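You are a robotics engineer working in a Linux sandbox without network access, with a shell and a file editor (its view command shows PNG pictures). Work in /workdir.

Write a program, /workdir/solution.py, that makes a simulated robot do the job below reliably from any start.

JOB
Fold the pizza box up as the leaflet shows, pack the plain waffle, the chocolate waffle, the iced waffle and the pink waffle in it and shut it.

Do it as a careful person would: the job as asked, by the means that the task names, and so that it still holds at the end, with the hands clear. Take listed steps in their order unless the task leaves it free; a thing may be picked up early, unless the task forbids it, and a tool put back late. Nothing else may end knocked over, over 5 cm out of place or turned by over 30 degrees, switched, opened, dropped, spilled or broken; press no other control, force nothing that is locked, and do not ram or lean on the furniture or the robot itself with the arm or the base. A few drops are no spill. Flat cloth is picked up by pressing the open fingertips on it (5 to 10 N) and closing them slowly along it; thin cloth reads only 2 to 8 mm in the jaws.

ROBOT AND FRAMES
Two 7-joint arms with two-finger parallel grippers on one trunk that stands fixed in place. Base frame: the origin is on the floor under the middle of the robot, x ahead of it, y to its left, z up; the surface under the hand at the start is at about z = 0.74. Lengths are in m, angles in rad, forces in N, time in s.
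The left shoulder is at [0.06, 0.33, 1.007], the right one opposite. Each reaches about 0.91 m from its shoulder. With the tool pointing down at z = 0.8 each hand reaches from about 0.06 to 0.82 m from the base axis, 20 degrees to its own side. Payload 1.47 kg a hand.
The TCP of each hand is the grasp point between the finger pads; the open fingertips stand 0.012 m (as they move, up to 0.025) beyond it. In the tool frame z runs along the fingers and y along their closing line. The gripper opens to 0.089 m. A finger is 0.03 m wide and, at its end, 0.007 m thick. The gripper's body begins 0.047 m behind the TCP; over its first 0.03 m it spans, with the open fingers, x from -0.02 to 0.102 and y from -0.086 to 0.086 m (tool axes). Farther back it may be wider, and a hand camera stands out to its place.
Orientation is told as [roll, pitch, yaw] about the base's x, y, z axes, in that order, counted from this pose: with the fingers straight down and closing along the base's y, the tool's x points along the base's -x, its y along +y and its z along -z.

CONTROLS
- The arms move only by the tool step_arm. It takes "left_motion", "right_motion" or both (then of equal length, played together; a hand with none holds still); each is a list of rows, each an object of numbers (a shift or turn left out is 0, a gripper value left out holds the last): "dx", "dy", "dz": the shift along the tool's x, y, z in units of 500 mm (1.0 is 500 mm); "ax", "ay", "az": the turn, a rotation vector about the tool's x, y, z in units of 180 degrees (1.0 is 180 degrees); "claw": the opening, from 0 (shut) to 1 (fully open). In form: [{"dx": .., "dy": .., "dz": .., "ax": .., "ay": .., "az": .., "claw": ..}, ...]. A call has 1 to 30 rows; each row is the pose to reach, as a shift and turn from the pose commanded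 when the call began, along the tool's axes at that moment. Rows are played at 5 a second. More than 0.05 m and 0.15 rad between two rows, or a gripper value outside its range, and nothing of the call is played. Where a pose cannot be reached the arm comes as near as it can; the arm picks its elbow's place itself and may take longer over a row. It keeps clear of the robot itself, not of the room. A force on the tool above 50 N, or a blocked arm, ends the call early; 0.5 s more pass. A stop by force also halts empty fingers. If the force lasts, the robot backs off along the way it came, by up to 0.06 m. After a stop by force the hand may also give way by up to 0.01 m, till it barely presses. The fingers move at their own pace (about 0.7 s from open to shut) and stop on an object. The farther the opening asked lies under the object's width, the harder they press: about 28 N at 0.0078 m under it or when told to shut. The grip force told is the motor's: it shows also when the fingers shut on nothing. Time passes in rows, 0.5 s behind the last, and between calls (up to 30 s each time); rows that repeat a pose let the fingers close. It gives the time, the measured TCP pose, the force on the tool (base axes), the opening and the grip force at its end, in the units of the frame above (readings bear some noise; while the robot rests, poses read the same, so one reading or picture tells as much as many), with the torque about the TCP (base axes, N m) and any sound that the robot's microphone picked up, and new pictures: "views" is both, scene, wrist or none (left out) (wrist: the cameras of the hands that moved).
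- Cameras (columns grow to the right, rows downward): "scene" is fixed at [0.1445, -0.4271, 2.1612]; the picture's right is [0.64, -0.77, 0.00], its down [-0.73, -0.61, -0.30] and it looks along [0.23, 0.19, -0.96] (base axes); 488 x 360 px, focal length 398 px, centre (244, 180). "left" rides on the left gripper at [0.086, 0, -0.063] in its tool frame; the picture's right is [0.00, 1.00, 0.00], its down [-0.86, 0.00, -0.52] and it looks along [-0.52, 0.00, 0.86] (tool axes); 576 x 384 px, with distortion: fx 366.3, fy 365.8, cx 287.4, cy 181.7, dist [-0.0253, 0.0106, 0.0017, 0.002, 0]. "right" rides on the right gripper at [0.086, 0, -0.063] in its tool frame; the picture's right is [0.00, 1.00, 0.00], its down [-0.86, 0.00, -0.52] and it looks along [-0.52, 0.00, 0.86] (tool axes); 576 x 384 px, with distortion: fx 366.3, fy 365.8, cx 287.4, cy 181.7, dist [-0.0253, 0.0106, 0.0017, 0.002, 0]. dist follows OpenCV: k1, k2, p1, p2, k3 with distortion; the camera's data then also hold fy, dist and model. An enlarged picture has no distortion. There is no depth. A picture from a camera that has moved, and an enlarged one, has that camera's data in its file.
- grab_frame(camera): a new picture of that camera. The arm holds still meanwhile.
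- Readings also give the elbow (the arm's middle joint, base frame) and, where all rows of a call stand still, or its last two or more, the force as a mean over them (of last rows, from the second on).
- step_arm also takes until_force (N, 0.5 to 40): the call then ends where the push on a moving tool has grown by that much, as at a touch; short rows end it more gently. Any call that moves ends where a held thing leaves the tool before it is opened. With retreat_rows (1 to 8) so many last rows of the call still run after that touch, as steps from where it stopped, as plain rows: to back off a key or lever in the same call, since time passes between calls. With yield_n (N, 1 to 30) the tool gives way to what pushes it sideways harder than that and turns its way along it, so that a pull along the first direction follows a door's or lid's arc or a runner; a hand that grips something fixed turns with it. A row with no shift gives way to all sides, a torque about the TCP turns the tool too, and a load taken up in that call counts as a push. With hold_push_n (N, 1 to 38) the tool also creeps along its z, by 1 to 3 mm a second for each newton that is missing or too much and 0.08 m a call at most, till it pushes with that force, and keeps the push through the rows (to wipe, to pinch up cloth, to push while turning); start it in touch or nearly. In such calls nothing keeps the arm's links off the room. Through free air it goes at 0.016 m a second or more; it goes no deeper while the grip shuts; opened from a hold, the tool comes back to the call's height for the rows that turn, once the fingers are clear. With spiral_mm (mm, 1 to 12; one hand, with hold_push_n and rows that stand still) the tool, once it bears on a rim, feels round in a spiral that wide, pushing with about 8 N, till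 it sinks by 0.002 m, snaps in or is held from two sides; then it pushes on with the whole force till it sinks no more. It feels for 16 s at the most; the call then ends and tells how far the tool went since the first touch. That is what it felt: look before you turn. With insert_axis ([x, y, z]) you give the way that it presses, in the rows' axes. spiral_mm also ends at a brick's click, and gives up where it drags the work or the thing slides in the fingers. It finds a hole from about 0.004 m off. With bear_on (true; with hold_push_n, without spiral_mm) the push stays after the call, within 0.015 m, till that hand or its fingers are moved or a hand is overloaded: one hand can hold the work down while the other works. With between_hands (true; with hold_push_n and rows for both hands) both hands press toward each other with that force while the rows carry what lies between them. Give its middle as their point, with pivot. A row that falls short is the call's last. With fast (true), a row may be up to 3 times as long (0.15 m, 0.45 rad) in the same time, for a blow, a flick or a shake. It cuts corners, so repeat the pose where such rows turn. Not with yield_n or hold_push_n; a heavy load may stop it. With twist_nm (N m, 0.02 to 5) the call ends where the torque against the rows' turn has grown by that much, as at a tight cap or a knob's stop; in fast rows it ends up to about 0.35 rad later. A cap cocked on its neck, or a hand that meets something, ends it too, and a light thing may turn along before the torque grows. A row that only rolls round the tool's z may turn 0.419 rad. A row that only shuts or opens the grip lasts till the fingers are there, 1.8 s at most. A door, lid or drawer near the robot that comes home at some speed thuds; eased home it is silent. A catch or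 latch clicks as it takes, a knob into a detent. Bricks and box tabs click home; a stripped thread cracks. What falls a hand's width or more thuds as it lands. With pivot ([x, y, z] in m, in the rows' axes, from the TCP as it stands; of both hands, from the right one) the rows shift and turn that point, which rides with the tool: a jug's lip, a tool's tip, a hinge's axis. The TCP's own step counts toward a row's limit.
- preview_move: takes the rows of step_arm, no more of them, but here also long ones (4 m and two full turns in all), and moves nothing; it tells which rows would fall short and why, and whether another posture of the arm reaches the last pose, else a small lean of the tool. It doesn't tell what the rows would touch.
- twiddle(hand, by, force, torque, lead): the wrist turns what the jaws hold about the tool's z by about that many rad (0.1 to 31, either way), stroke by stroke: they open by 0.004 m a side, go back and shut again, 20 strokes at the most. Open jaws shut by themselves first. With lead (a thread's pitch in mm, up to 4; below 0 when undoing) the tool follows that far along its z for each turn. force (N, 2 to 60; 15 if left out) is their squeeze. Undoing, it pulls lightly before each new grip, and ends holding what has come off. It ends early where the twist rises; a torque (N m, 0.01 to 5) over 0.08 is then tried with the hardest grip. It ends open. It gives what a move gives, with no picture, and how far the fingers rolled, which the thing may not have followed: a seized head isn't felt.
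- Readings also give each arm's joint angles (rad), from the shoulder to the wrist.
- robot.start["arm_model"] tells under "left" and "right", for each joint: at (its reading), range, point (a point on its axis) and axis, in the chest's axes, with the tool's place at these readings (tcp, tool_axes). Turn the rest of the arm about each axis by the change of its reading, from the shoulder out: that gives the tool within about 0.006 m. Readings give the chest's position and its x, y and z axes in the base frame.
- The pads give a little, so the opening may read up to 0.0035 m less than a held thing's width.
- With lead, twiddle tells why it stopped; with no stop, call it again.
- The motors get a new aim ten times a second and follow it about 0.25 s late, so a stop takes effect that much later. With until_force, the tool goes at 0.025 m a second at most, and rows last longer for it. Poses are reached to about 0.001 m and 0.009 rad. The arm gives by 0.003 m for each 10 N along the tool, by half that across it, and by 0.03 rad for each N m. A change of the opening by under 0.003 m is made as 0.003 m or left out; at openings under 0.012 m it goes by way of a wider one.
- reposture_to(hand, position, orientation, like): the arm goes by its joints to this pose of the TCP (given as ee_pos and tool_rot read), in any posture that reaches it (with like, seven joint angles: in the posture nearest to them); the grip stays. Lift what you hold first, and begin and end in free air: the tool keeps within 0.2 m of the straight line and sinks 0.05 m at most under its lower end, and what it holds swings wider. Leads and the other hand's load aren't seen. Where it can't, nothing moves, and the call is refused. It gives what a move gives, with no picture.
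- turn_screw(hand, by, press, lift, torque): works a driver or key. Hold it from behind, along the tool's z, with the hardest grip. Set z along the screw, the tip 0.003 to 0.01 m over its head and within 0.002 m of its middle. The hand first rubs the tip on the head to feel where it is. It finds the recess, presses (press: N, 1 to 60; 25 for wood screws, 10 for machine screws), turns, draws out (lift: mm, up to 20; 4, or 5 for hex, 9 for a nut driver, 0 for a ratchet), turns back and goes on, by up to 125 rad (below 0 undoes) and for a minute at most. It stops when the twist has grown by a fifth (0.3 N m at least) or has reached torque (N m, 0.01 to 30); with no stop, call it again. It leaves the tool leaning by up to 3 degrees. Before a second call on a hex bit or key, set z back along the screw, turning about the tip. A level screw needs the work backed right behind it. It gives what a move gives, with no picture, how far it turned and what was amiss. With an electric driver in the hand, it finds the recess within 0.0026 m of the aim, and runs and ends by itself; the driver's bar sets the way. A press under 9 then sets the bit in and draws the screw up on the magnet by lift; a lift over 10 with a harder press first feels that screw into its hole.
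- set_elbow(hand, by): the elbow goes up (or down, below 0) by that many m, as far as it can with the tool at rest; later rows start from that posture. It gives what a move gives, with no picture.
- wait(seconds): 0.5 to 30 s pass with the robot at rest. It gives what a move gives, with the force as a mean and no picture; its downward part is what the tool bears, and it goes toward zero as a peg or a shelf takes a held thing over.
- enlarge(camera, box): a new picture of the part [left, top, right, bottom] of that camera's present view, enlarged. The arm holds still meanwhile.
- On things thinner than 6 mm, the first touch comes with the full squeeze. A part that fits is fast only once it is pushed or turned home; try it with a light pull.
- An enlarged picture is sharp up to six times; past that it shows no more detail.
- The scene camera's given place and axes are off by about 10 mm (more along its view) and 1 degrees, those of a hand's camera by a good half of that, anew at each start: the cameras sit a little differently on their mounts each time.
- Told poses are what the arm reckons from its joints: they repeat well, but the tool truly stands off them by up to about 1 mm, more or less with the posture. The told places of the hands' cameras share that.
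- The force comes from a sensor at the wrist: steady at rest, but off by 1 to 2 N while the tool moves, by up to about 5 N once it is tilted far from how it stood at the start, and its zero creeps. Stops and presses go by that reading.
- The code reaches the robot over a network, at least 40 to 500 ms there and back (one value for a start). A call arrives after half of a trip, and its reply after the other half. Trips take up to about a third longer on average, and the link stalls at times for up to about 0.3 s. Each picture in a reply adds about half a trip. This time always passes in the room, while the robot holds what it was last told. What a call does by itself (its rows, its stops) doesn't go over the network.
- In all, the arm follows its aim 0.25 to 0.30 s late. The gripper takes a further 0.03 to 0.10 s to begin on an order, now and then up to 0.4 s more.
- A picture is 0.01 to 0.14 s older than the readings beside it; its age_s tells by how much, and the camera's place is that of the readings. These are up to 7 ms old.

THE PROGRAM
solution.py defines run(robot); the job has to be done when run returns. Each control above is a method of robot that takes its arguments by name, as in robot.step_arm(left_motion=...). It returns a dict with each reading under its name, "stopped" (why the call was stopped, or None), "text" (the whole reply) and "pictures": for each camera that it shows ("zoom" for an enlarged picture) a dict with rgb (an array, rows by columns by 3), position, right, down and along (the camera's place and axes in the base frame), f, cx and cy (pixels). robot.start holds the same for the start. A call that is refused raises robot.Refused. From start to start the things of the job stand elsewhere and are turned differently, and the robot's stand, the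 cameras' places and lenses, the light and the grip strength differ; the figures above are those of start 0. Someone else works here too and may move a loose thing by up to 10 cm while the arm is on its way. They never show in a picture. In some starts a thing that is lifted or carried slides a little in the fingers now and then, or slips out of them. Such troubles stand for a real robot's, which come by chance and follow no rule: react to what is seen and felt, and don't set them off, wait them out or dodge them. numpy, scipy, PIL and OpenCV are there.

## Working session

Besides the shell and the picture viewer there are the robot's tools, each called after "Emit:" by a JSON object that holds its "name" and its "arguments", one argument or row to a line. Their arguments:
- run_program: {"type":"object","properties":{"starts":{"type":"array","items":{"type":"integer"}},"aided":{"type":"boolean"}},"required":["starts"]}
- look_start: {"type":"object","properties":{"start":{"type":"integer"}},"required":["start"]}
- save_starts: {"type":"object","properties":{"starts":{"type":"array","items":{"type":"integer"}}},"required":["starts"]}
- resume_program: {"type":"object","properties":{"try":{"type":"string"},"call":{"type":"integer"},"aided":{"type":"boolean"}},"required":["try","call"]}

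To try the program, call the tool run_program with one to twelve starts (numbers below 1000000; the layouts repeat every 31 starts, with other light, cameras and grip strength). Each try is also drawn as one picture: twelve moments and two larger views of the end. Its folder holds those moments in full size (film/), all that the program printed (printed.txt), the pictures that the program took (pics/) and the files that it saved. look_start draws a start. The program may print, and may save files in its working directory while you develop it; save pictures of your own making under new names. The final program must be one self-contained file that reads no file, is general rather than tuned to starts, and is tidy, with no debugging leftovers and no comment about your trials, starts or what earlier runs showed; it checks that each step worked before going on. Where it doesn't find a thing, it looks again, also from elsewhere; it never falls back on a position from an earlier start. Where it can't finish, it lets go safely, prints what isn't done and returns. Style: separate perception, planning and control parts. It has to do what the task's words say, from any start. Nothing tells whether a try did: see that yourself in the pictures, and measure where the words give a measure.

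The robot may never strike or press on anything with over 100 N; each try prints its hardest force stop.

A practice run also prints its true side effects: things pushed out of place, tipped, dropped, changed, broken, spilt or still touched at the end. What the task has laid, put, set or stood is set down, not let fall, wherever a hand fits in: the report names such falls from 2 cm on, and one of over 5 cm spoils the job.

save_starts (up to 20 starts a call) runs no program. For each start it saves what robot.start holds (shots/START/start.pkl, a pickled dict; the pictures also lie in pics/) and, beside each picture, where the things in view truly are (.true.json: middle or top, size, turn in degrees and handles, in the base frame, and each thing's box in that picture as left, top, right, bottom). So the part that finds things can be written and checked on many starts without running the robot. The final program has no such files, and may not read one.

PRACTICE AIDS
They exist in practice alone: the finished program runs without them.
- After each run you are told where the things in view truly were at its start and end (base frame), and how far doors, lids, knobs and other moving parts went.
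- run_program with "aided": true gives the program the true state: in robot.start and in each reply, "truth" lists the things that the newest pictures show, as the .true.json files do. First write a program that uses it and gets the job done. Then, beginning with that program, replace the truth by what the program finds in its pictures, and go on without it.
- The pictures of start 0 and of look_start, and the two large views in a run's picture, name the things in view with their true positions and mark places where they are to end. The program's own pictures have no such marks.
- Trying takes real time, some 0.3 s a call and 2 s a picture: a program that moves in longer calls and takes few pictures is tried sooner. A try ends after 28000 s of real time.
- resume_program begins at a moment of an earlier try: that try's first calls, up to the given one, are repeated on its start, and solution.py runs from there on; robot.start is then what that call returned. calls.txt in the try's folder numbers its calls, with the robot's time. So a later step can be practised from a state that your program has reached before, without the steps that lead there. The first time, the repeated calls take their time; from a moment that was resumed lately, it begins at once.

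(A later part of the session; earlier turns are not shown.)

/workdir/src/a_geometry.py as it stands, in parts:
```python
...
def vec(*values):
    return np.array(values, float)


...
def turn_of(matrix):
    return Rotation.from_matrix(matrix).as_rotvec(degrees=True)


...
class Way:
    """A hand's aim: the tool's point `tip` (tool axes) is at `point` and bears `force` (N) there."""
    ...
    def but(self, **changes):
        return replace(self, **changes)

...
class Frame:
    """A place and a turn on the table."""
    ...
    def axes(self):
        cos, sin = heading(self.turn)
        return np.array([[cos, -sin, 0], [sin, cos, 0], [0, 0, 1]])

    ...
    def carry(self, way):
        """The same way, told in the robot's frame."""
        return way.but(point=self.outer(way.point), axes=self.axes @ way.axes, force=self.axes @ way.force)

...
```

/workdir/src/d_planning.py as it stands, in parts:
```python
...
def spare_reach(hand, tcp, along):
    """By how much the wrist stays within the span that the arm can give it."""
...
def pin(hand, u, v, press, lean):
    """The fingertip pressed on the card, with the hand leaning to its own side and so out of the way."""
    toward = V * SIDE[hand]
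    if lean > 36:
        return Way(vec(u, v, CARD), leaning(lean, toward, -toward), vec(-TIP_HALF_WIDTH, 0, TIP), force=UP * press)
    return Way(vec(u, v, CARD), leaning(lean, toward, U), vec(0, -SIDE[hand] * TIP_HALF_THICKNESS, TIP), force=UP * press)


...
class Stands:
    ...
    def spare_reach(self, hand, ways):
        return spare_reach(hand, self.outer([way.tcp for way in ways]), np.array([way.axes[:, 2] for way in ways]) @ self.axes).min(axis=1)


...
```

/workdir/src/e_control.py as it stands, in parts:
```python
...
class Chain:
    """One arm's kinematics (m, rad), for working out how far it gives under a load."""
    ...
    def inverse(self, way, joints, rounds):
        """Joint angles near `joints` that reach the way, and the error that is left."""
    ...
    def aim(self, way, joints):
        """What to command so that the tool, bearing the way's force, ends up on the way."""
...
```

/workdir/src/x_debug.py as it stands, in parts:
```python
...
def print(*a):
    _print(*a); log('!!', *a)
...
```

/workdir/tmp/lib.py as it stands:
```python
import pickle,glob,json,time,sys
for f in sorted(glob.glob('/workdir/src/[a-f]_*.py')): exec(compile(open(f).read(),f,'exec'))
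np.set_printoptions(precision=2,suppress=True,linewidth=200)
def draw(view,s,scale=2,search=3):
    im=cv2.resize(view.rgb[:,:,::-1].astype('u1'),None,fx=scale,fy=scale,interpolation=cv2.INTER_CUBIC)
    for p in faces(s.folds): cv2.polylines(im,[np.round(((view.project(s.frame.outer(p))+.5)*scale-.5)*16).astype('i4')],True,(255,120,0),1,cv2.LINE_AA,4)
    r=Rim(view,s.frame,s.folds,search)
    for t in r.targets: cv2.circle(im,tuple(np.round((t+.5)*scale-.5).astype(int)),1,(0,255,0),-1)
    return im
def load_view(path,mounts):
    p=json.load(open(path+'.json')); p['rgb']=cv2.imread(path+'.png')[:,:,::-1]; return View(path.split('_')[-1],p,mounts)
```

Emit:
{"name": "run_program", "arguments": {
  "starts": [0,6,9,21],
  "aided": true
}}

```text
start 0: the program ran to its end; ended at 49 s after 29 calls; force stops 0; side effects: none; picture: runs/067_start0/film.png
truly, at the start (base frame, m): pizza box middle [0.458, -0.267, 0.741], turned 155.0 degrees; plain waffle middle [0.629, 0.235, 0.757], turned 160.0 degrees; pizza box inside top [0.458, -0.268, 0.743], turned 155.0 degrees; chocolate waffle middle [0.71, 0.2, 0.757], turned 155.0 degrees; iced waffle middle [0.58, 0.12, 0.757], turned 153.0 degrees; pink waffle middle [0.661, 0.085, 0.757], turned 159.0 degrees; pizza box right front ear middle [0.4, -0.094, 0.741], turned to -0.0 degrees (shut 90.0, open 0.0); pizza box front wall middle [0.513, -0.148, 0.741], turned to -0.0 degrees (shut 90.0, open 0.0); pizza box wall top middle [0.525, -0.123, 0.741], turned to 0.0 degrees (shut 90.0, open 0.0); pizza box right side middle [0.344, -0.214, 0.741], turned to 0.0 degrees (shut 90.0, open 0.0); pizza box inner wall middle [0.536, -0.099, 0.741], turned to 0.0 degrees (shut 90.0, open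 0.0); pizza box left front ear middle [0.628, -0.2, 0.741], turned to -0.0 degrees (shut 90.0, open 0.0); pizza box left side middle [0.572, -0.32, 0.741], turned to 0.0 degrees (shut 90.0, open 0.0); pizza box back wall middle [0.403, -0.385, 0.741], turned to -0.0 degrees (shut 90.0, open 0.0); waffle board middle [0.645, 0.16, 0.744], turned 157.0 degrees; pizza box left back ear middle [0.517, -0.438, 0.741], turned to 0.0 degrees (shut 90.0, open 0.0)
truly, at the end (base frame, m): pizza box middle [0.458, -0.267, 0.741], turned 155.0 degrees; plain waffle middle [0.629, 0.235, 0.757], turned 160.0 degrees; pizza box inside top [0.458, -0.268, 0.743], turned 155.0 degrees; chocolate waffle middle [0.71, 0.2, 0.757], turned 155.0 degrees; iced waffle middle [0.58, 0.12, 0.757], turned 153.0 degrees; pink waffle middle [0.661, 0.085, 0.757], turned 159.0 degrees; pizza box back wall middle [0.403, -0.385, 0.741], turned to -0.0 degrees (shut 90.0, open 0.0); pizza box lid middle [0.35, -0.499, 0.741], turned to 0.0 degrees (shut 90.0, open 0.0); pizza box left back ear middle [0.517, -0.438, 0.741], turned to 0.0 degrees (shut 90.0, open 0.0); pizza box right back ear middle [0.29, -0.332, 0.741], turned to 0.0 degrees (shut 90.0, open 0.0); pizza box left lid wing middle [0.454, -0.551, 0.741], turned to 0.0 degrees (shut 90.0, open 0.0); pizza box right lid wing middle [0.244, -0.453, 0.741], turned to 0.0 degrees (shut 90.0, open 0.0); pizza box left side middle [0.572, -0.32, 0.741], turned to 0.0 degrees (shut 90.0, open 0.0); pizza box right side middle [0.344, -0.214, 0.741], turned to 0.0 degrees (shut 90.0, open 0.0); pizza box lid flap middle [0.299, -0.609, 0.741], turned to 0.0 degrees (shut 90.0, open 0.0)
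truly, parts that move: pizza box right front ear turns from 90 (shut) to 0 (open) degrees: -0 at the start, -0 to -0 on the way, -0 at the end; pizza box front wall turns from 90 (shut) to 0 (open) degrees: -0 at the start, -0 to -0 on the way, -0 at the end; pizza box wall top turns from 90 (shut) to 0 (open) degrees: 0 at the start, 0 to 0 on the way, 0 at the end; pizza box right side turns from 90 (shut) to 0 (open) degrees: 0 at the start, 0 to 0 on the way, 0 at the end; pizza box inner wall turns from 90 (shut) to 0 (open) degrees: 0 at the start, 0 to 0 on the way, 0 at the end; pizza box left front ear turns from 90 (shut) to 0 (open) degrees: -0 at the start, -0 to -0 on the way, -0 at the end; pizza box left side turns from 90 (shut) to 0 (open) degrees: 0 at the start, 0 to 0 on the way, 0 at the end; pizza box back wall turns from 90 (shut) to 0 (open) degrees: -0 at the start, -0 to -0 on the way, -0 at the end
not done: a move fell short: out of reach

start 6: the program ran to its end; ended at 314 s after 125 calls; force stops 0; side effects: none; picture: runs/067_start6/film.png
truly, at the start (base frame, m): pizza box middle [0.655, -0.243, 0.741], turned 177.0 degrees; plain waffle middle [0.582, 0.041, 0.757], turned -55.0 degrees; pizza box inside top [0.654, -0.245, 0.743], turned 177.0 degrees; chocolate waffle middle [0.535, 0.115, 0.757], turned -60.0 degrees; iced waffle middle [0.688, 0.107, 0.757], turned -62.0 degrees; pink waffle middle [0.641, 0.182, 0.757], turned -56.0 degrees; pizza box right front ear middle [0.537, -0.103, 0.741], turned to -0.0 degrees (shut 90.0, open 0.0); pizza box right side middle [0.529, -0.236, 0.741], turned to 0.0 degrees (shut 90.0, open 0.0); pizza box right back ear middle [0.522, -0.366, 0.741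], turned to 0.0 degrees (shut 90.0, open 0.0); pizza box front wall middle [0.662, -0.112, 0.741], turned to -0.0 degrees (shut 90.0, open 0.0); waffle board middle [0.611, 0.111, 0.744], turned -58.0 degrees; pizza box wall top middle [0.664, -0.085, 0.741], turned to 0.0 degrees (shut 90.0, open 0.0); pizza box inner wall middle [0.665, -0.058, 0.741], turned to 0.0 degrees (shut 90.0, open 0.0); pizza box back wall middle [0.647, -0.373, 0.741], turned to -0.0 degrees (shut 90.0, open 0.0); pizza box right lid wing middle [0.524, -0.495, 0.741], turned to 0.0 degrees (shut 90.0, open 0.0); pizza box left front ear middle [0.788, -0.118, 0.741], turned to -0.0 degrees (shut 90.0, open 0.0)
truly, at the end (base frame, m): pizza box middle [0.551, -0.297, 0.742], turned 179.0 degrees; plain waffle middle [0.582, 0.041, 0.757], turned -55.0 degrees; pizza box inside top [0.551, -0.299, 0.743], turned 179.0 degrees; chocolate waffle middle [0.535, 0.115, 0.757], turned -60.0 degrees; iced waffle middle [0.688, 0.107, 0.757], turned -62.0 degrees; pink waffle middle [0.641, 0.182, 0.757], turned -56.0 degrees; pizza box right back ear middle [0.424, -0.426, 0.742], turned to 0.0 degrees (shut 90.0, open 0.0); pizza box right side middle [0.426, -0.295, 0.742], turned to 0.4 degrees (shut 90.0, open 0.0); pizza box right lid wing middle [0.431, -0.555, 0.742], turned to 0.0 degrees (shut 90.0, open 0.0); pizza box back wall middle [0.549, -0.428, 0.741], turned to -0.0 degrees (shut 90.0, open 0.0); pizza box lid middle [0.547, -0.554, 0.741], turned to 0.0 degrees (shut 90.0, open 0.0)
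truly, parts that move: pizza box right front ear turns from 90 (shut) to 0 (open) degrees: -0 at the start, -0 to -0 on the way, 0 at the end; pizza box right side turns from 90 (shut) to 0 (open) degrees: 0 at the start, 0 to 0.7 on the way, 0.4 at the end; pizza box right back ear turns from 90 (shut) to 0 (open) degrees: 0 at the start, 0 to 0 on the way, 0 at the end; pizza box front wall turns from 90 (shut) to 0 (open) degrees: -0 at the start, -0 to 0.1 on the way, 0.1 at the end; pizza box wall top turns from 90 (shut) to 0 (open) degrees: 0 at the start, 0 to 0 on the way, -0 at the end; pizza box inner wall turns from 90 (shut) to 0 (open) degrees: 0 at the start, 0 to 0 on the way, -0 at the end; pizza box back wall turns from 90 (shut) to 0 (open) degrees: -0 at the start, -0 to -0 on the way, -0 at the end; pizza box right lid wing turns from 90 (shut) to 0 (open) degrees: 0 at the start, 0 to 0 on the way, 0 at the end
trying again: a move fell short: stopped in row 13 (left hand): the arm was blocked; the commanded pose is now the measured one
trying again: a move fell short: stopped in row 13 (left hand): the arm was blocked; the commanded pose is now the measured one
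trying again: a move fell short: stopped in row 13 (left hand): the arm was blocked; the commanded pose is now the measured one
trying again: a move fell short: stopped in row 13 (left hand): the arm was blocked; the commanded pose is now the measured one
trying again: a move fell short: stopped in row 13 (left hand): the arm was blocked; the commanded pose is now the measured one
not done: the near side won't fold

start 9: the program ran to its end; ended at 248 s after 114 calls; force stops 0; side effects: none; picture: runs/067_start9/film.png
truly, at the start (base frame, m): pizza box middle [0.61, -0.249, 0.741], turned -175.0 degrees; plain waffle middle [0.855, 0.036, 0.757], turned -14.0 degrees; pizza box inside top [0.61, -0.251, 0.743], turned -175.0 degrees; chocolate waffle middle [0.771, 0.062, 0.757], turned -19.0 degrees; iced waffle middle [0.892, 0.156, 0.757], turned -21.0 degrees; pink waffle middle [0.808, 0.182, 0.757], turned -15.0 degrees; pizza box right side middle [0.484, -0.26, 0.741], turned to 0.0 degrees (shut 90.0, open 0.0); pizza box right front ear middle [0.473, -0.128, 0.741], turned to -0.0 degrees (shut 90.0, open 0.0); waffle board middle [0.831, 0.109, 0.744], turned -17.0 degrees; pizza box inner wall middle [0.594, -0.065, 0.741], turned to 0.0 degrees (shut 90.0, open 0.0); pizza box right back ear middle [0.496, -0.39, 0.741], turned to 0.0 degrees (shut 90.0, open 0.0); pizza box wall top middle [0.596, -0.092, 0.741], turned to 0.0 degrees (shut 90.0, open 0.0); pizza box front wall middle [0.598, -0.119, 0.741], turned to -0.0 degrees (shut 90.0, open 0.0); pizza box back wall middle [0.621, -0.38, 0.741], turned to -0.0 degrees (shut 90.0, open 0.0); pizza box left front ear middle [0.723, -0.107, 0.741], turned to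 -0.0 degrees (shut 90.0, open 0.0)
truly, at the end (base frame, m): pizza box middle [0.556, -0.221, 0.742], turned -178.0 degrees; plain waffle middle [0.855, 0.036, 0.757], turned -14.0 degrees; pizza box inside top [0.556, -0.223, 0.743], turned -178.0 degrees; chocolate waffle middle [0.771, 0.062, 0.757], turned -19.0 degrees; iced waffle middle [0.892, 0.156, 0.757], turned -21.0 degrees; pink waffle middle [0.808, 0.182, 0.757], turned -15.0 degrees; pizza box right back ear middle [0.435, -0.355, 0.742], turned to 0.1 degrees (shut 90.0, open 0.0); pizza box right lid wing middle [0.448, -0.484, 0.742], turned to 0.0 degrees (shut 90.0, open 0.0); pizza box back wall middle [0.56, -0.352, 0.741], turned to -0.0 degrees (shut 90.0, open 0.0); pizza box lid middle [0.564, -0.477, 0.741], turned to 0.0 degrees (shut 90.0, open 0.0); pizza box right side middle [0.43, -0.225, 0.742], turned to 0.7 degrees (shut 90.0, open 0.0)
truly, parts that move: pizza box right side turns from 90 (shut) to 0 (open) degrees: 0 at the start, 0 to 0.7 on the way, 0.7 at the end; pizza box right front ear turns from 90 (shut) to 0 (open) degrees: -0 at the start, -0 to -0 on the way, 0 at the end; pizza box inner wall turns from 90 (shut) to 0 (open) degrees: 0 at the start, 0 to 0 on the way, -0 at the end; pizza box right back ear turns from 90 (shut) to 0 (open) degrees: 0 at the start, 0 to 0.1 on the way, 0.1 at the end; pizza box wall top turns from 90 (shut) to 0 (open) degrees: 0 at the start, 0 to 0 on the way, -0 at the end; pizza box front wall turns from 90 (shut) to 0 (open) degrees: -0 at the start, -0 to -0 on the way, 0 at the end; pizza box back wall turns from 90 (shut) to 0 (open) degrees: -0 at the start, -0 to -0 on the way, -0 at the end; pizza box left front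 ear turns from 90 (shut) to 0 (open) degrees: -0 at the start, -0 to -0 on the way, 0 at the end
trying again: a move fell short: stopped in row 13 (left hand): the arm was blocked; the commanded pose is now the measured one
trying again: a move fell short: stopped in row 13 (left hand): the arm was blocked; the commanded pose is now the measured one
trying again: a move fell short: stopped in row 13 (left hand): the arm was blocked; the commanded pose is now the measured one
trying again: a move fell short: stopped in row 13 (left hand): the arm was blocked; the commanded pose is now the measured one
trying again: a move fell short: stopped in row 13 (left hand): the arm was blocked; the commanded pose is now the measured one
not done: the near side won't fold

start 21: the program ran to its end; ended at 671 s after 274 calls; force stops 1, the hardest at 50 N; side effects: none; picture: runs/067_start21/film.png
truly, at the start (base frame, m): pizza box middle [0.503, -0.113, 0.741], turned 180.0 degrees; plain waffle middle [0.554, 0.261, 0.757], turned 6.0 degrees; pizza box inside top [0.503, -0.115, 0.743], turned 180.0 degrees; chocolate waffle middle [0.466, 0.256, 0.757], turned 1.0 degrees; iced waffle middle [0.547, 0.386, 0.757], turned -1.0 degrees; pink waffle middle [0.459, 0.381, 0.757], turned 5.0 degrees; pizza box right front ear middle [0.378, 0.02, 0.741], turned to -0.0 degrees (shut 90.0, open 0.0); waffle board middle [0.506, 0.321, 0.744], turned 3.0 degrees; pizza box right side middle [0.378, -0.113, 0.741], turned to 0.0 degrees (shut 90.0, open 0.0); pizza box front wall middle [0.503, 0.018, 0.741], turned to -0.0 degrees (shut 90.0, open 0.0); pizza box wall top middle [0.503, 0.045, 0.741], turned to 0.0 degrees (shut 90.0, open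 0.0); pizza box inner wall middle [0.503, 0.072, 0.741], turned to 0.0 degrees (shut 90.0, open 0.0); pizza box right back ear middle [0.378, -0.243, 0.741], turned to 0.0 degrees (shut 90.0, open 0.0); pizza box back wall middle [0.503, -0.244, 0.741], turned to -0.0 degrees (shut 90.0, open 0.0); pizza box left front ear middle [0.629, 0.02, 0.741], turned to -0.0 degrees (shut 90.0, open 0.0); pizza box left side middle [0.629, -0.113, 0.741], turned to 0.0 degrees (shut 90.0, open 0.0)
truly, at the end (base frame, m): pizza box middle [0.483, -0.071, 0.741], turned -173.0 degrees; plain waffle middle [0.554, 0.261, 0.757], turned 6.0 degrees; pizza box inside top [0.484, -0.073, 0.743], turned -173.0 degrees; chocolate waffle middle [0.466, 0.256, 0.757], turned 1.0 degrees; iced waffle middle [0.547, 0.386, 0.757], turned -1.0 degrees; pink waffle middle [0.459, 0.381, 0.757], turned 5.0 degrees; pizza box lid flap middle [0.53, -0.438, 0.768], turned to 47.8 degrees (shut 90.0, open 0.0); pizza box right lid wing middle [0.401, -0.343, 0.749], turned to 0.2 degrees (shut 90.0, open 0.0); pizza box lid middle [0.515, -0.325, 0.749], turned to -0.6 degrees (shut 90.0, open 0.0); waffle board middle [0.506, 0.321, 0.744], turned 3.0 degrees; pizza box right back ear middle [0.423, -0.184, 0.765], turned to 88.6 degrees (shut 90.0, open 0.0)
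truly, parts that move: pizza box right front ear turns from 90 (shut) to 0 (open) degrees: -0 at the start, -78.9 to 164.1 on the way, 89.6 at the end; pizza box right side turns from 90 (shut) to 0 (open) degrees: 0 at the start, 0 to 161.8 on the way, 90.2 at the end; pizza box front wall turns from 90 (shut) to 0 (open) degrees: -0 at the start, -0 to 90.6 on the way, 89.4 at the end; pizza box wall top turns from 90 (shut) to 0 (open) degrees: 0 at the start, 0 to 96.9 on the way, 86.7 at the end; pizza box inner wall turns from 90 (shut) to 0 (open) degrees: 0 at the start, 0 to 107.8 on the way, 92.4 at the end; pizza box right back ear turns from 90 (shut) to 0 (open) degrees: 0 at the start, -78.9 to 170.8 on the way, 88.6 at the end; pizza box back wall turns from 90 (shut) to 0 (open) degrees: -0 at the start, -0 to 85.3 on the way, 3.2 at the end; pizza box left front ear turns from 90 (shut) to 0 (open) degrees: -0 at the start, -78.9 to 166 on the way, 89.6 at the end
trying again: a move fell short: stopped in row 13 (left hand): the arm was blocked; the commanded pose is now the measured one
trying again: a move fell short: stopped in row 13 (left hand): the arm was blocked; the commanded pose is now the measured one
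trying again: a move fell short: stopped in row 6 (right hand): the force on the tool passed its limit at 50 N (the readings are from after the stop); the commanded pose is now the measured one
trying again: a move fell short: stopped in row 13 (left hand): the arm was blocked; the commanded pose is now the measured one
trying again: a move fell short: stopped in row 13 (left hand): the arm was blocked; the commanded pose is now the measured one
not done: the near wing won't fold
```

```bash
cd /workdir; for s in 0 6 9; do echo "--- $s"; cut -c1-200 runs/067_start$s/log.txt | head -32; done; tail -3 runs/067_start0/joints.txt; echo; grep -n -B12 -A3 'blocked\|passed' runs/067_start21/log.txt | cut -c1-190 | head -90
```

```text
--- 0
   #20 jump
   #25 note: right hand out of reach, approached as far as the arm can: row 8 (row 8: the arm would meet the robot's body; short by 0.016 m and 0.07 rad)
   #26 note: right hand out of reach, approached as far as the arm can: row 2 (row 2: the arm would meet the robot's body; short by 0.028 m and 0.122 rad)
!! not done: a move fell short: out of reach
end 49.2 
--- 6
   #22 jump
   #30 jump
  #31 fit scene+right [ 654.7 -242.1   -3.4] agr 0.93 doubt 0.2 err [-0.3  0.9 -0.4]
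== 0 call 31 t=64 
  slide [ 654.7 -242.1   -3.4] [ 533.  -300.    -3.4] press
  #34 press right 20 [-0.2 -0.2 18.9]
   #38 note: stopped in row 5 (right hand): the held thing left the tool; the commanded pose is now the measured one
  #42 fit right [ 541.5 -294.7   -0.5] agr 0.80 doubt 0.4 err [0.5 3.3 0.5]
  #44 fit right [ 541.3 -295.6   -0.5] agr 0.70 doubt 0.5 err [0.2 2.4 0.5]
  #46 press left 32 [ 0.2  0.1 30.8]
  #47 fit right [ 541.1 -296.8   -0.5] agr 0.64 doubt 0.5 err [0.1 1.2 0.5]
  play near side form 0 margin [40.7]
   #50 note: stopped in row 13 (left hand): the arm was blocked; the commanded pose is now the measured one
!! trying again: a move fell short: stopped in row 13 (left hand): the arm was blocked; the commanded pose is now the measured one
  #56 fit right [ 542.1 -288.2   -0.8] agr 0.78 doubt 0.5 err [0.1 2.8 0.2]
  #58 fit right [ 542.6 -289.4   -0.8] agr 0.71 doubt 0.5 err [0.6 1.6 0.2]
  #60 press left 32 [-0.6  0.3 30.7]
  #61 fit right [ 542.1 -290.6   -0.7] agr 0.63 doubt 0.5 err [0.  1.4 0.3]
  play near side form 0 margin [36.7]
   #64 note: stopped in row 13 (left hand): the arm was blocked; the commanded pose is now the measured one
!! trying again: a move fell short: stopped in row 13 (left hand): the arm was blocked; the commanded pose is now the measured one
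  #70 fit right [ 543.5 -282.    -1. ] agr 0.78 doubt 0.5 err [ 0.5  3.  -0. ]
  slide [ 543.5 -282.    -1. ] [ 549. -320.   -1.] press
  #73 press right 20 [-0.   1.1 19.3]
   #77 note: stopped in row 5 (right hand): the held thing left the tool; the commanded pose is now the measured one
  #81 fit right [ 548.5 -316.    -0.5] agr 0.80 doubt 0.4 err [ 0.5  2.  -0.5]
  #83 fit right [ 548.4 -316.3   -0.4] agr 0.71 doubt 0.5 err [ 0.4  1.7 -0.4]
  #85 press left 32 [-1.9  1.7 29.6]
  #86 fit right [ 548.5 -317.3   -0.5] agr 0.64 doubt 0.6 err [ 0.5  0.7 -0.5]
  play near side form 0 margin [22.8]
   #89 note: stopped in row 13 (left hand): the arm was blocked; the commanded pose is now the measured one
!! trying again: a move fell short: stopped in row 13 (left hand): the arm was blocked; the commanded pose is now the measured one
--- 9
   #20 jump
   #28 jump
  #31 fit scene+right [ 609.7 -247.6    4.9] agr 0.94 doubt 0.2 err [-0.2  1.4 -0.1]
== 0 call 31 t=49 
  #33 fit right [ 609.8 -246.4    4.9] agr 0.77 doubt 0.5 err [ 0.   2.6 -0.1]
  #35 press left 32 [-0.2 -1.8 28.9]
  #36 fit right [ 609.8 -248.     4.9] agr 0.69 doubt 0.5 err [-0.   2.  -0.1]
  play near side form 0 margin [25.2]
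   #39 note: stopped in row 13 (left hand): the arm was blocked; the commanded pose is now the measured one
!! trying again: a move fell short: stopped in row 13 (left hand): the arm was blocked; the commanded pose is now the measured one
  #45 fit right [ 610.3 -240.2    4.8] agr 0.79 doubt 0.5 err [ 0.7  4.8 -0.2]
  #47 fit right [ 610.5 -241.6    4.8] agr 0.76 doubt 0.5 err [ 0.8  3.4 -0.2]
  #49 press left 32 [-0.9 -1.  30.2]
  #50 fit right [ 610.6 -243.3    4.8] agr 0.68 doubt 0.5 err [ 0.7  1.7 -0.2]
  play near side form 0 margin [25.]
   #53 note: stopped in row 13 (left hand): the arm was blocked; the commanded pose is now the measured one
!! trying again: a move fell short: stopped in row 13 (left hand): the arm was blocked; the commanded pose is now the measured one
  #59 fit right [ 610.7 -236.5    4.8] agr 0.80 doubt 0.5 err [ 0.1  4.5 -0.2]
  slide [ 610.7 -236.5    4.8] [ 549.  -240.     4.8] press
  #62 press right 20 [-0.  -0.2 18. ]
   #66 note: stopped in row 5 (right hand): the held thing left the tool; the commanded pose is now the measured one
  #70 fit right [ 552.2 -237.2    2.3] agr 0.82 doubt 0.4 err [0.4 3.8 0.3]
  #72 fit right [ 552.5 -237.7    2.3] agr 0.75 doubt 0.5 err [0.6 3.3 0.3]
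  #74 press left 32 [-0.7 -2.  29.6]
  #75 fit right [ 552.9 -239.5    2.3] agr 0.68 doubt 0.5 err [-0.1  1.5  0.3]
  play near side form 0 margin [36.]
   #78 note: stopped in row 13 (left hand): the arm was blocked; the commanded pose is now the measured one
!! trying again: a move fell short: stopped in row 13 (left hand): the arm was blocked; the commanded pose is now the measured one
  #84 fit right [ 553.7 -231.1    2.1] agr 0.77 doubt 0.5 err [0.9 3.8 0.1]
  #86 fit right [ 553.5 -231.8    2.1] agr 0.74 doubt 0.5 err [0.6 3.2 0.1]
  #88 press left 32 [-0.4 -0.6 30.4]
  #89 fit right [ 553.6 -233.6    2.1] agr 0.67 doubt 0.5 err [0.7 1.4 0.1]
27 step_arm 46 | [390, 416, 1137] [0.7, -1.5, -0.7, 2.6, -0.8, 1.0, 0.5] gap 0.0 sq 21.6 | [246, -293, 1054] [1.7, -1.4, 0.1, 3.0, -0.9, 2.1, 1.9] gap 30.0 sq 0.0
28 step_arm 47 | [390, 416, 1137] [0.7, -1.5, -0.7, 2.6, -0.8, 1.0, 0.5] gap 0.0 sq 21.0 | [246, -293, 1054] [1.7, -1.4, 0.1, 3.0, -0.9, 2.1, 1.9] gap 30.0 sq 0.0
29 step_arm 49 | [390, 416, 1137] [0.7, -1.5, -0.7, 2.6, -0.8, 1.0, 0.5] gap 0.0 sq 21.0 | [390, -416, 1137] [1.5, -2.0, -0.4, 2.5, -1.3, 1.8, 0.8] gap 0.0 sq 22.2

84-  play back wall form 0 margin [61.]
85-    #176 [-0. -0. -1.] [ 0. -0.  3.] [ 0. -0. 17.] [-0.5  0.5 -0. ] BW=85 LID=13 FL=38
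86-  #182 fit right [ 501.6 -111.9    0.3] agr 0.74 doubt 0.6 err [0.6 0.1 0.3]
87-  took back wall True 45 | BW=4
88-== 9 call 182 t=434 BW=4
89-  slide [ 501.6 -111.9    0.3] [517. -60.  -0.] pinch
90-  #185 press right 0 [0.5 0.1 0.3]
91-  #192 fit right [516.1 -58.1  -0.1] agr 0.84 doubt 0.7 err [ 1.1  0.9 -0.1]
92-  #194 fit right [515.4 -59.6  -0. ] agr 0.70 doubt 0.8 err [ 0.4 -0.6 -0. ]
93-  #196 press left 29 [-0.2 -0.4 27.1]
94-  #197 fit right [515.6 -59.3  -0.1] agr 0.71 doubt 0.8 err [ 0.6 -0.3 -0.1]
95-  play near wing form 0 margin [28.]
96:   #200 note: stopped in row 13 (left hand): the arm was blocked; the commanded pose is now the measured one
97:!! trying again: a move fell short: stopped in row 13 (left hand): the arm was blocked; the commanded pose is now the measured one
98-  #206 fit right [516.  -58.5   0. ] agr 0.86 doubt 0.7 err [0.  0.5 0. ]
99-  #208 fit right [515.8 -59.4   0.1] agr 0.66 doubt 0.8 err [-0.2 -0.4  0.1]
100-  #210 press left 29 [ 0.1 -0.7 26.8]
101-  #211 fit right [515.7 -59.4   0.1] agr 0.67 doubt 0.8 err [-0.3 -0.4  0.1]
102-  play near wing form 0 margin [28.]
103:   #214 note: stopped in row 13 (left hand): the arm was blocked; the commanded pose is now the measured one
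104:!! trying again: a move fell short: stopped in row 13 (left hand): the arm was blocked; the commanded pose is now the measured one
105-  #220 fit right [516.3 -58.4   0.2] agr 0.89 doubt 0.6 err [ 0.3 -0.4  0.2]
106-  slide [516.3 -58.4   0.2] [485. -80.   7.] pinch
107-  #223 press right 0 [ 0.1 -0.2  0.1]
108-  #230 fit right [484.6 -80.    6.9] agr 0.84 doubt 0.7 err [ 0.6 -0.1 -0.1]
109-  #232 fit right [484.5 -81.3   7. ] agr 0.67 doubt 0.8 err [ 0.3 -1.3 -0. ]
110-  #234 press left 29 [ 0.8 -1.4 25.6]
111-  #235 fit right [484.4 -81.    7. ] agr 0.67 doubt 0.8 err [ 0.4 -0.  -0. ]
112-  play near wing form 0 margin [28.]
113:   #238 note: stopped in row 6 (right hand): the force on the tool passed its limit at 50 N (the readings are from after the stop); the commanded pose is now the measured one
114:!! trying again: a move fell short: stopped in row 6 (right hand): the force on the tool passed its limit at 50 N (the readings are from after the stop); the commanded pose is now the me
115-  #244 fit right [484.5 -80.1   6.9] agr 0.88 doubt 0.6 err [ 0.5 -0.2 -0.1]
116-  #246 fit right [484.4 -80.9   6.9] agr 0.60 doubt 0.8 err [ 0.3 -0.9 -0.1]
117-  #248 press left 29 [ 1.1 -2.  25.6]
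118-  #249 fit right [484.2 -80.6   6.9] agr 0.65 doubt 0.8 err [ 0.1 -0.6 -0.1]
119-  play near wing form 0 margin [28.]
120:   #252 note: stopped in row 13 (left hand): the arm was blocked; the commanded pose is now the measured one
121:!! trying again: a move fell short: stopped in row 13 (left hand): the arm was blocked; the commanded pose is now the measured one
122-  #258 fit right [483.7 -74.8   7.1] agr 0.87 doubt 0.6 err [-0.3  0.2  0.1]
123-  #260 fit right [484.4 -75.8   7. ] agr 0.68 doubt 0.8 err [ 0.3 -0.8  0. ]
124-  #262 press left 29 [ 0.   0.4 27.4]
125-  #263 fit right [484.  -75.6   7.1] agr 0.63 doubt 0.8 err [-0.  -0.6  0.1]
126-  play near wing form 0 margin [28.]
127:   #266 note: stopped in row 13 (left hand): the arm was blocked; the commanded pose is now the measured one
128:!! trying again: a move fell short: stopped in row 13 (left hand): the arm was blocked; the commanded pose is now the measured one
129-  #272 fit right [483.9 -71.2   7.2] agr 0.88 doubt 0.6 err [ 0.8 -0.3  0.2]
130-!! not done: the near wing won't fold
131-end 671.1 FL=48
```

```bash
cd /workdir; grep -E '^(46|48|49|50|51|52|53) ' runs/067_start6/joints.txt | cut -c1-200; echo; grep -E '^(196|198|199|200|236|237|238|239) ' runs/067_start21/joints.txt | cut -c1-200; echo; grep -n 'side\|#3[0-9]\|#4[0-9]\|#5[0-9]' runs/067_start21/log.txt | head -24| cut -c1-150;  grep -E '^(3[5-9]|4[0-2]) ' runs/067_start21/joints.txt | cut -c1-200; grep -E '^(18|19|2[0-6]) ' runs/067_start0/joints.txt | cut -c1-200; grep -rn -i 'blocked' dev/*.py dev/*.txt 2>/dev/null | head
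```

```text
46 step_arm 108 | [541, -238, 764] [0.8, 1.0, 0.0, 1.3, 0.6, 0.6, 0.3] gap 0.0 sq 20.7 | [490, -363, 1024] [0.1, -0.5, -0.3, 2.6, 0.2, 0.6, -0.2] gap 0.0 sq 22.7
48 step_arm 112 | [541, -238, 764] [0.8, 1.0, 0.0, 1.3, 0.6, 0.6, 0.3] gap 0.0 sq 20.2 | [370, -280, 836] [0.1, -0.3, 0.1, 2.8, 0.0, 0.6, 0.2] gap 0.0 sq 22.7
49 step_arm 114 | [541, -238, 764] [0.8, 1.0, 0.0, 1.3, 0.6, 0.6, 0.3] gap 0.0 sq 20.4 | [370, -280, 771] [0.1, -0.1, 0.1, 2.8, -0.0, 0.4, 0.2] gap 0.0 sq 22.7
50 step_arm 118 | [541, -238, 766] [0.8, 1.0, 0.0, 1.3, 0.6, 0.6, 0.3] gap 0.0 sq 20.9 | [377, -280, 764] [0.1, -0.0, 0.1, 2.8, -0.0, 0.4, 0.2] gap 0.0 sq 23.3
51 step_arm 121 | [541, -238, 836] [0.8, 0.9, 0.0, 1.3, 0.6, 0.7, 0.4] gap 30.1 sq 0.0 | [376, -280, 764] [0.1, -0.0, 0.1, 2.8, -0.0, 0.4, 0.2] gap 0.0 sq 22.6
52 step_arm 124 | [541, -238, 837] [0.8, 0.9, 0.0, 1.3, 0.6, 0.7, 0.4] gap 30.1 sq 0.1 | [376, -280, 836] [0.1, -0.3, 0.1, 2.8, 0.0, 0.7, 0.1] gap 30.1 sq 0.0
53 step_arm 129 | [391, 414, 1138] [0.0, -1.1, -0.3, 2.7, 0.1, 0.8, -0.2] gap 0.0 sq 20.7 | [377, -280, 836] [0.1, -0.3, 0.1, 2.8, 0.0, 0.7, 0.1] gap 30.1 sq 0.1

196 step_arm 470 | [515, -270, 764] [0.8, 1.0, 0.0, 1.3, 0.8, 0.5, 0.2] gap 0.0 sq 21.8 | [464, -397, 1024] [0.7, -0.9, -0.9, 2.6, -0.6, 0.7, 0.3] gap 0.0 sq 22.3
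198 step_arm 473 | [515, -270, 764] [0.8, 1.0, 0.0, 1.3, 0.8, 0.5, 0.2] gap 0.0 sq 21.7 | [356, -320, 836] [0.8, -0.5, -0.8, 2.8, -0.6, 0.8, 0.5] gap 0.0 sq 22.6
199 step_arm 474 | [515, -270, 764] [0.8, 1.0, 0.0, 1.3, 0.8, 0.5, 0.2] gap 0.0 sq 21.6 | [357, -320, 771] [1.0, -0.2, -1.0, 2.9, -0.5, 0.4, 0.4] gap 0.0 sq 22.9
200 step_arm 478 | [515, -270, 766] [0.8, 1.0, 0.0, 1.3, 0.8, 0.5, 0.2] gap 0.0 sq 21.1 | [363, -321, 765] [1.0, -0.1, -1.1, 2.8, -0.4, 0.4, 0.3] gap 0.0 sq 22.6
236 step_arm 572 | [510, -290, 764] [0.8, 1.0, 0.1, 1.3, 0.7, 0.4, 0.4] gap 0.0 sq 22.4 | [358, -360, 835] [0.7, -0.5, -0.9, 2.8, -0.6, 0.8, 0.2] gap 0.0 sq 22.1
237 step_arm 574 | [510, -290, 764] [0.8, 1.0, 0.1, 1.3, 0.7, 0.4, 0.4] gap 0.0 sq 22.0 | [359, -361, 770] [0.9, -0.2, -1.1, 2.8, -0.5, 0.4, 0.1] gap 0.0 sq 22.6
238 step_arm 576 | [510, -289, 766] [0.8, 1.0, 0.1, 1.3, 0.7, 0.4, 0.4] gap 0.0 sq 22.7 | [363, -361, 764] [1.0, -0.2, -1.2, 2.8, -0.4, 0.4, 0.1] gap 0.0 sq 22.4
239 step_arm 579 | [510, -290, 836] [0.9, 0.9, 0.1, 1.3, 0.6, 0.5, 0.5] gap 30.0 sq 0.1 | [363, -361, 764] [1.0, -0.2, -1.2, 2.8, -0.4, 0.4, 0.1] gap 0.0 sq 22.6

2:  #30 fit scene+right [ 503.8 -111.6    0. ] agr 0.88 doubt 0.2 err [0.8 1.4 0. ]
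4:  #32 fit right [ 504.  -111.3   -0. ] agr 0.76 doubt 0.5 err [ 1.   1.7 -0. ]
5:  #34 press left 32 [-0.2  1.  24.5]
6:  #35 fit right [ 503.9 -112.6   -0. ] agr 0.72 doubt 0.5 err [ 0.9  0.4 -0. ]
7:  play near side form 0 margin [36.]
8:    #38 [-20.  -0.   2.] [-19.  -1.  -0.] [13.  2. 24.] [-0.9 -0.4  0. ] 
9:    #39 [-19.   0.   9.] [-17.  -4.   9.] [12.  1. 25.] [ 1.1 -0.4  0. ] nS=47
10:    #43 [-6. -0. 25.] [-12.  -2.  31.] [ 4.  1. 25.] [ 1.1 -0.4  0. ] nS=162 nF=-79 nB=-79
11:  #48 fit right [ 505.  -111.8    0.3] agr 0.79 doubt 0.6 err [-0.   1.2  0.3]
12:  took near side True 90 | nF=-40 nB=-40
14:  #50 fit right [ 505.3 -111.9    0.3] agr 0.75 doubt 0.5 err [0.3 1.1 0.3]
15:  #52 press left 32 [ 2.5 -0.5 23.5]
16:  #53 fit right [ 505.2 -113.2    0.3] agr 0.74 doubt 0.6 err [ 0.2 -0.2  0.3]
17:  play far side form 0 margin [37.8]
18:    #56 [20. -0.  2.] [18. -2.  4.] [-12.  -1.  24.] [-0.2  0.2 -0.3] nF=-40 nB=-40
19:    #57 [19. -0.  9.] [17. -1.  8.] [-12.   2.  25.] [-2.2  0.2 -0.3] fS=43 nF=-40 nB=-40
23:  took far side True 90 | fF=-40 nF=-40 fB=-40 nB=-40
36 step_arm 77 | [503, -54, 765] [2.9, -0.9, -2.3, 2.0, -0.5, 0.3, 0.8] gap 0.0 sq 21.5 | [332, -97, 835] [-0.3, -0.3, 1.0, 2.6, 0.3, 0.7, 0.5] gap 0.0 sq 22.5
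37 step_arm 78 | [503, -54, 765] [2.9, -0.9, -2.3, 2.0, -0.5, 0.3, 0.8] gap 0.0 sq 21.8 | [333, -97, 770] [-0.4, 0.1, 1.1, 2.7, -0.3, 0.4, 0.9] gap 0.0 sq 22.7
38 step_arm 82 | [503, -54, 765] [2.9, -0.9, -2.3, 2.0, -0.5, 0.3, 0.8] gap 0.0 sq 20.9 | [339, -98, 764] [-0.4, 0.2, 1.0, 2.6, -0.4, 0.4, 1.0] gap 0.0 sq 21.8
39 step_arm 86 | [502, -54, 765] [2.9, -0.9, -2.3, 2.0, -0.5, 0.3, 0.8] gap 0.0 sq 21.5 | [354, -98, 798] [-0.5, 0.0, 1.1, 2.6, -0.1, 0.5, 0.7] gap 0.0 sq 22.3
40 step_arm 88 | [502, -54, 765] [2.9, -0.9, -2.3, 2.0, -0.5, 0.3, 0.8] gap 0.0 sq 21.2 | [332, -98, 799] [-0.4, -0.1, 1.2, 2.7, 0.2, 0.5, 0.6] gap 0.0 sq 23.1
41 step_arm 90 | [502, -54, 765] [2.9, -0.9, -2.3, 2.0, -0.5, 0.3, 0.8] gap 0.0 sq 21.5 | [332, -149, 769] [-0.4, -0.1, 1.0, 2.8, 0.5, 0.3, 0.1] gap 0.0 sq 22.5
42 step_arm 96 | [502, -54, 765] [2.9, -0.9, -2.3, 2.0, -0.5, 0.3, 0.8] gap 0.0 sq 21.2 | [423, -150, 786] [-0.4, 0.2, 0.8, 2.5, 0.0, 0.4, 0.4] gap 0.0 sq 22.0
19 step_arm 28 | [384, -259, 1040] [2.0, 1.1, -1.6, 1.3, 0.7, 1.3, 1.0] gap 0.0 sq 21.4 | [390, -415, 1137] [0.0, -1.1, -0.4, 2.7, 0.1, 0.7, -0.2] gap 0.0 sq 19.9
20 reposture_to 31 | [383, -260, 1041] [1.2, 0.5, 0.1, 1.3, -0.7, 1.2, 1.7] gap 0.0 sq 21.7 | [390, -415, 1137] [0.0, -1.1, -0.4, 2.7, 0.1, 0.7, -0.2] gap 0.0 sq 19.8
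22 step_arm 35 | [389, 416, 1137] [0.7, -1.5, -0.7, 2.6, -0.8, 1.0, 0.5] gap 0.0 sq 21.7 | [390, -415, 1137] [0.0, -1.1, -0.4, 2.7, 0.1, 0.7, -0.2] gap 0.0 sq 19.9
23 step_arm 38 | [390, 416, 1137] [0.7, -1.5, -0.7, 2.6, -0.8, 1.0, 0.5] gap 0.0 sq 21.5 | [430, -252, 1041] [-0.7, -0.8, 0.9, 2.3, 0.1, 1.2, 1.2] gap 0.0 sq 19.6
25 step_arm 42 | [390, 416, 1137] [0.7, -1.5, -0.7, 2.6, -0.8, 1.0, 0.5] gap 0.0 sq 21.0 | [246, -292, 982] [1.7, -1.5, 0.1, 3.2, -0.8, 2.0, 2.0] gap 0.0 sq 20.4
26 step_arm 43 | [390, 416, 1137] [0.7, -1.5, -0.7, 2.6, -0.8, 1.0, 0.5] gap 0.0 sq 21.1 | [246, -293, 982] [1.7, -1.5, 0.1, 3.2, -0.8, 2.0, 2.0] gap 0.0 sq 19.9
```

```bash
cd /workdir; grep -l -i 'blocked' runs/*/printed.txt runs/*/log.txt 2>/dev/null; grep -h -i -B2 -A1 'blocked' runs/0[0-5]*/printed.txt runs/0[0-5]*/log.txt runs/06[0-6]*/log.txt 2>/dev/null | cut -c1-260 | head -30; ls runs/067_start21/film
```

```text
runs/067_start21/printed.txt
runs/067_start6/printed.txt
runs/067_start9/printed.txt
runs/010_start21/log.txt
runs/039_start21/log.txt
runs/042_start21/log.txt
runs/043_start21/log.txt
runs/067_start21/log.txt
runs/067_start6/log.txt
runs/067_start9/log.txt
(-125, 12) [-125.1  -59.8   12.1] [0.02, -0.11, -0.12] -0.0 [([0.511, -0.114, 0.741], -178.0, 0)]
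(-115, 20) [-115.5  -60.    20.3] [-0.16, 0.09, -0.17] -0.0 [([0.511, -0.114, 0.741], -178.0, 0)]
  note: ['stops so far: 1', "stopped in row 7 (right hand): the arm was blocked (arm near the robot's body); the commanded pose is now the measured one"]
(-150, 15) [-133.2  -60.4   17.5] [0.1, 0.2, 0.2] 0.0 [([0.511, -0.114, 0.741], -178.0, 0)]
--
home [ 0.3 13.8 34.7] t=191.8 [  0.1 100.6   5.9] [  1.3 -20.   -4.2] LS=90 RS=90 LF=90 RF=90 LB=-41 RB=-41 FW=90 WT=73 IW=107 ([1.0, 0.0, 1.0], 0, 0)
home [ 1.2 15.4 34. ] t=193.4 [  0.  100.5   5.8] [  1.2 -23.3  -4.9] LS=90 RS=90 LF=90 RF=90 LB=-41 RB=-41 FW=90 WT=73 IW=107 ([1.0, 1.0, 1.0], 0, 0)
  note: ['stopped in row 18 (left hand): the arm was blocked (hand on the other arm); the commanded pose is now the measured one']

--
swept t=309.0 [  58.2 -304.1    7.1] [-0.1  0.7 27.6] LS=90 RS=90 LB=91 RB=90 IW=84 LW=172 ([0.0, 1.0, 2.0], -360, 0)
left t=312.6 [ 128.3 -303.9   34.5] [-0.1 -0.1  0. ] LS=90 RS=90 LB=91 RB=90 IW=84 LW=96 ([0.0, 1.0, 2.0], -360, 0)
  note: ['stopped in row 12 (left hand): the arm was blocked; the commanded pose is now the measured one']
^^^^^^^^^^^^^^^^^^^^^^^^^^^^^^^^^^^^^^^^^^^^^^^^^^^^
--
  note: ['stopped in row 12 (left hand): the arm was blocked; the commanded pose is now the measured one']
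^^^^^^^^^^^^^^^^^^^^^^^^^^^^^^^^^^^^^^^^^^^^^^^^^^^^
00_0s.png
01_17s.png
02_54s.png
03_86s.png
04_116s.png
05_150s.png
06_217s.png
07_278s.png
08_348s.png
09_430s.png
10_599s.png
11_671s.png
```

```bash
cd /workdir; cat > tmp/k2.py <<'E'
exec(open('tmp/lib.py').read())
S=pickle.load(open('shots/0/start.pkl','rb')); c=Chain(S,'left')
def show(tag,box,grip,lat,q):
    w=box.carry(grip); w=w.but(force=w.force+box.axes@vec(*lat,0)); q=c.inverse(w,np.array(q,float),30)[0]
    t,a=c.aim(w,q); q2=c.inverse(Way(t,a),q,30)[0]
    print(tag,t-w.tcp,round(np.linalg.norm(t-w.tcp),1),np.round(np.radians(np.linalg.norm(turn_of(a@w.axes.T))),3),np.round(q2-q,3).tolist(),round(spare_reach('left',w.tcp,w.axes[:,2])))
q=[0.8,1.0,0,1.3,.6,.6,.3]
show('blocked 6',Frame(541,-297,0),pin('left',0,50,32,30),(13,0),q)
show('ok 6 press',Frame(541,-297,0),pin('left',0,50,32,30),(0,0),q)
show('blocked 9',Frame(552,-239,2),pin('left',0,50,32,30),(13,0),q)
show('blocked 21',Frame(515,-59,0),pin('left',0,-220,29,36),(13.6,0),q)
show('ok 063 9',Frame(516,-62,1),pin('left',0,-220,27,30),(12.3,0),q)
show('ok 063 21',Frame(501,-111,0),pin('left',0,-220,27,30),(12.3,0),q)
show('ok 063 21',Frame(501,-111,0),pin('left',0,-220,27,36),(-12.3,0),q)
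show('ok 063 9 side',Frame(530,-102,3),pin('left',0,50,32,30),(13,0),q)
show('ok 067 21 flap',Frame(502,-112,0),pin('left',0,-220,27,26),(0,13),q)
E
python3 tmp/k2.py; ls runs/067_start21/pics | grep png | tail -22 | tr '\n' ' '; grep -n 'form' runs/067_start21/log.txt; python3 - <<'E'
import cv2,glob,numpy as np
fs=sorted(glob.glob('/workdir/runs/067_start21/pics/*.png'))[-12:-8]
ims=[cv2.resize(cv2.imread(f),(576,384)) for f in fs]; print(fs)
cv2.imwrite('/workdir/tmp/a.png',np.vstack([np.hstack(ims[:2]),np.hstack(ims[2:])]))
E
```

```text
blocked 6 [-20.86   3.29 -37.67] 43.2 0.068 [0.011, 0.048, 0.004, 0.001, -0.004, 0.016, 0.006] 53
ok 6 press [ -8.5    8.03 -33.93] 35.9 0.049 [0.005, 0.047, -0.006, -0.004, -0.007, 0.003, 0.006] 53
blocked 9 [-21.24   2.33 -35.33] 41.3 0.066 [0.011, 0.045, 0.004, 0.006, -0.004, 0.013, 0.005] 88
blocked 21 [-21.5    2.29 -34.66] 40.8 0.066 [0.015, 0.043, -0.0, 0.002, -0.007, 0.019, 0.01] 62
ok 063 9 [-18.86   2.64 -32.83] 38.0 0.06 [0.01, 0.042, 0.006, -0.0, -0.003, 0.016, 0.005] 44
ok 063 21 [-17.98   3.34 -34.32] 38.9 0.06 [0.009, 0.047, 0.005, -0.01, -0.003, 0.021, 0.007] 18
ok 063 21 [  5.98  11.55 -27.67] 30.6 0.04 [0.0, 0.044, -0.02, -0.017, -0.012, -0.0, 0.013] 33
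ok 063 9 side [-20.34   1.2  -28.84] 35.3 0.059 [0.011, 0.042, 0.003, 0.012, -0.004, 0.004, 0.003] 186
ok 067 21 flap [ -9.68  -0.83 -27.44] 29.1 0.029 [0.004, 0.058, 0.006, -0.039, -0.001, 0.006, 0.006] 6
188_right.png 201_right.png 203_right.png 206_right.png 219_right.png 230_right.png 232_right.png 235_right.png 245_right.png 247_right.png 251_right.png 261_right.png 271_right.png 274_right.png 277_right.png 286_right.png 289_right.png 292_right.png 301_right.png 304_right.png 307_right.png 316_right.png 7:  play near side form 0 margin [36.]
17:  play far side form 0 margin [37.8]
29:  play near front ear form 0 margin [65.]
36:  play far front ear form 1 margin [63.7]
43:  play front wall form 0 margin [24.]
60:  play near back ear form 0 margin [50.3]
67:  play far back ear form 0 margin [61.]
74:  play flap form 1 margin [17.8]
84:  play back wall form 0 margin [61.]
95:  play near wing form 0 margin [28.]
102:  play near wing form 0 margin [28.]
112:  play near wing form 0 margin [28.]
119:  play near wing form 0 margin [28.]
126:  play near wing form 0 margin [28.]
['/workdir/runs/067_start21/pics/251_right.png', '/workdir/runs/067_start21/pics/261_right.png', '/workdir/runs/067_start21/pics/271_right.png', '/workdir/runs/067_start21/pics/274_right.png']
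```

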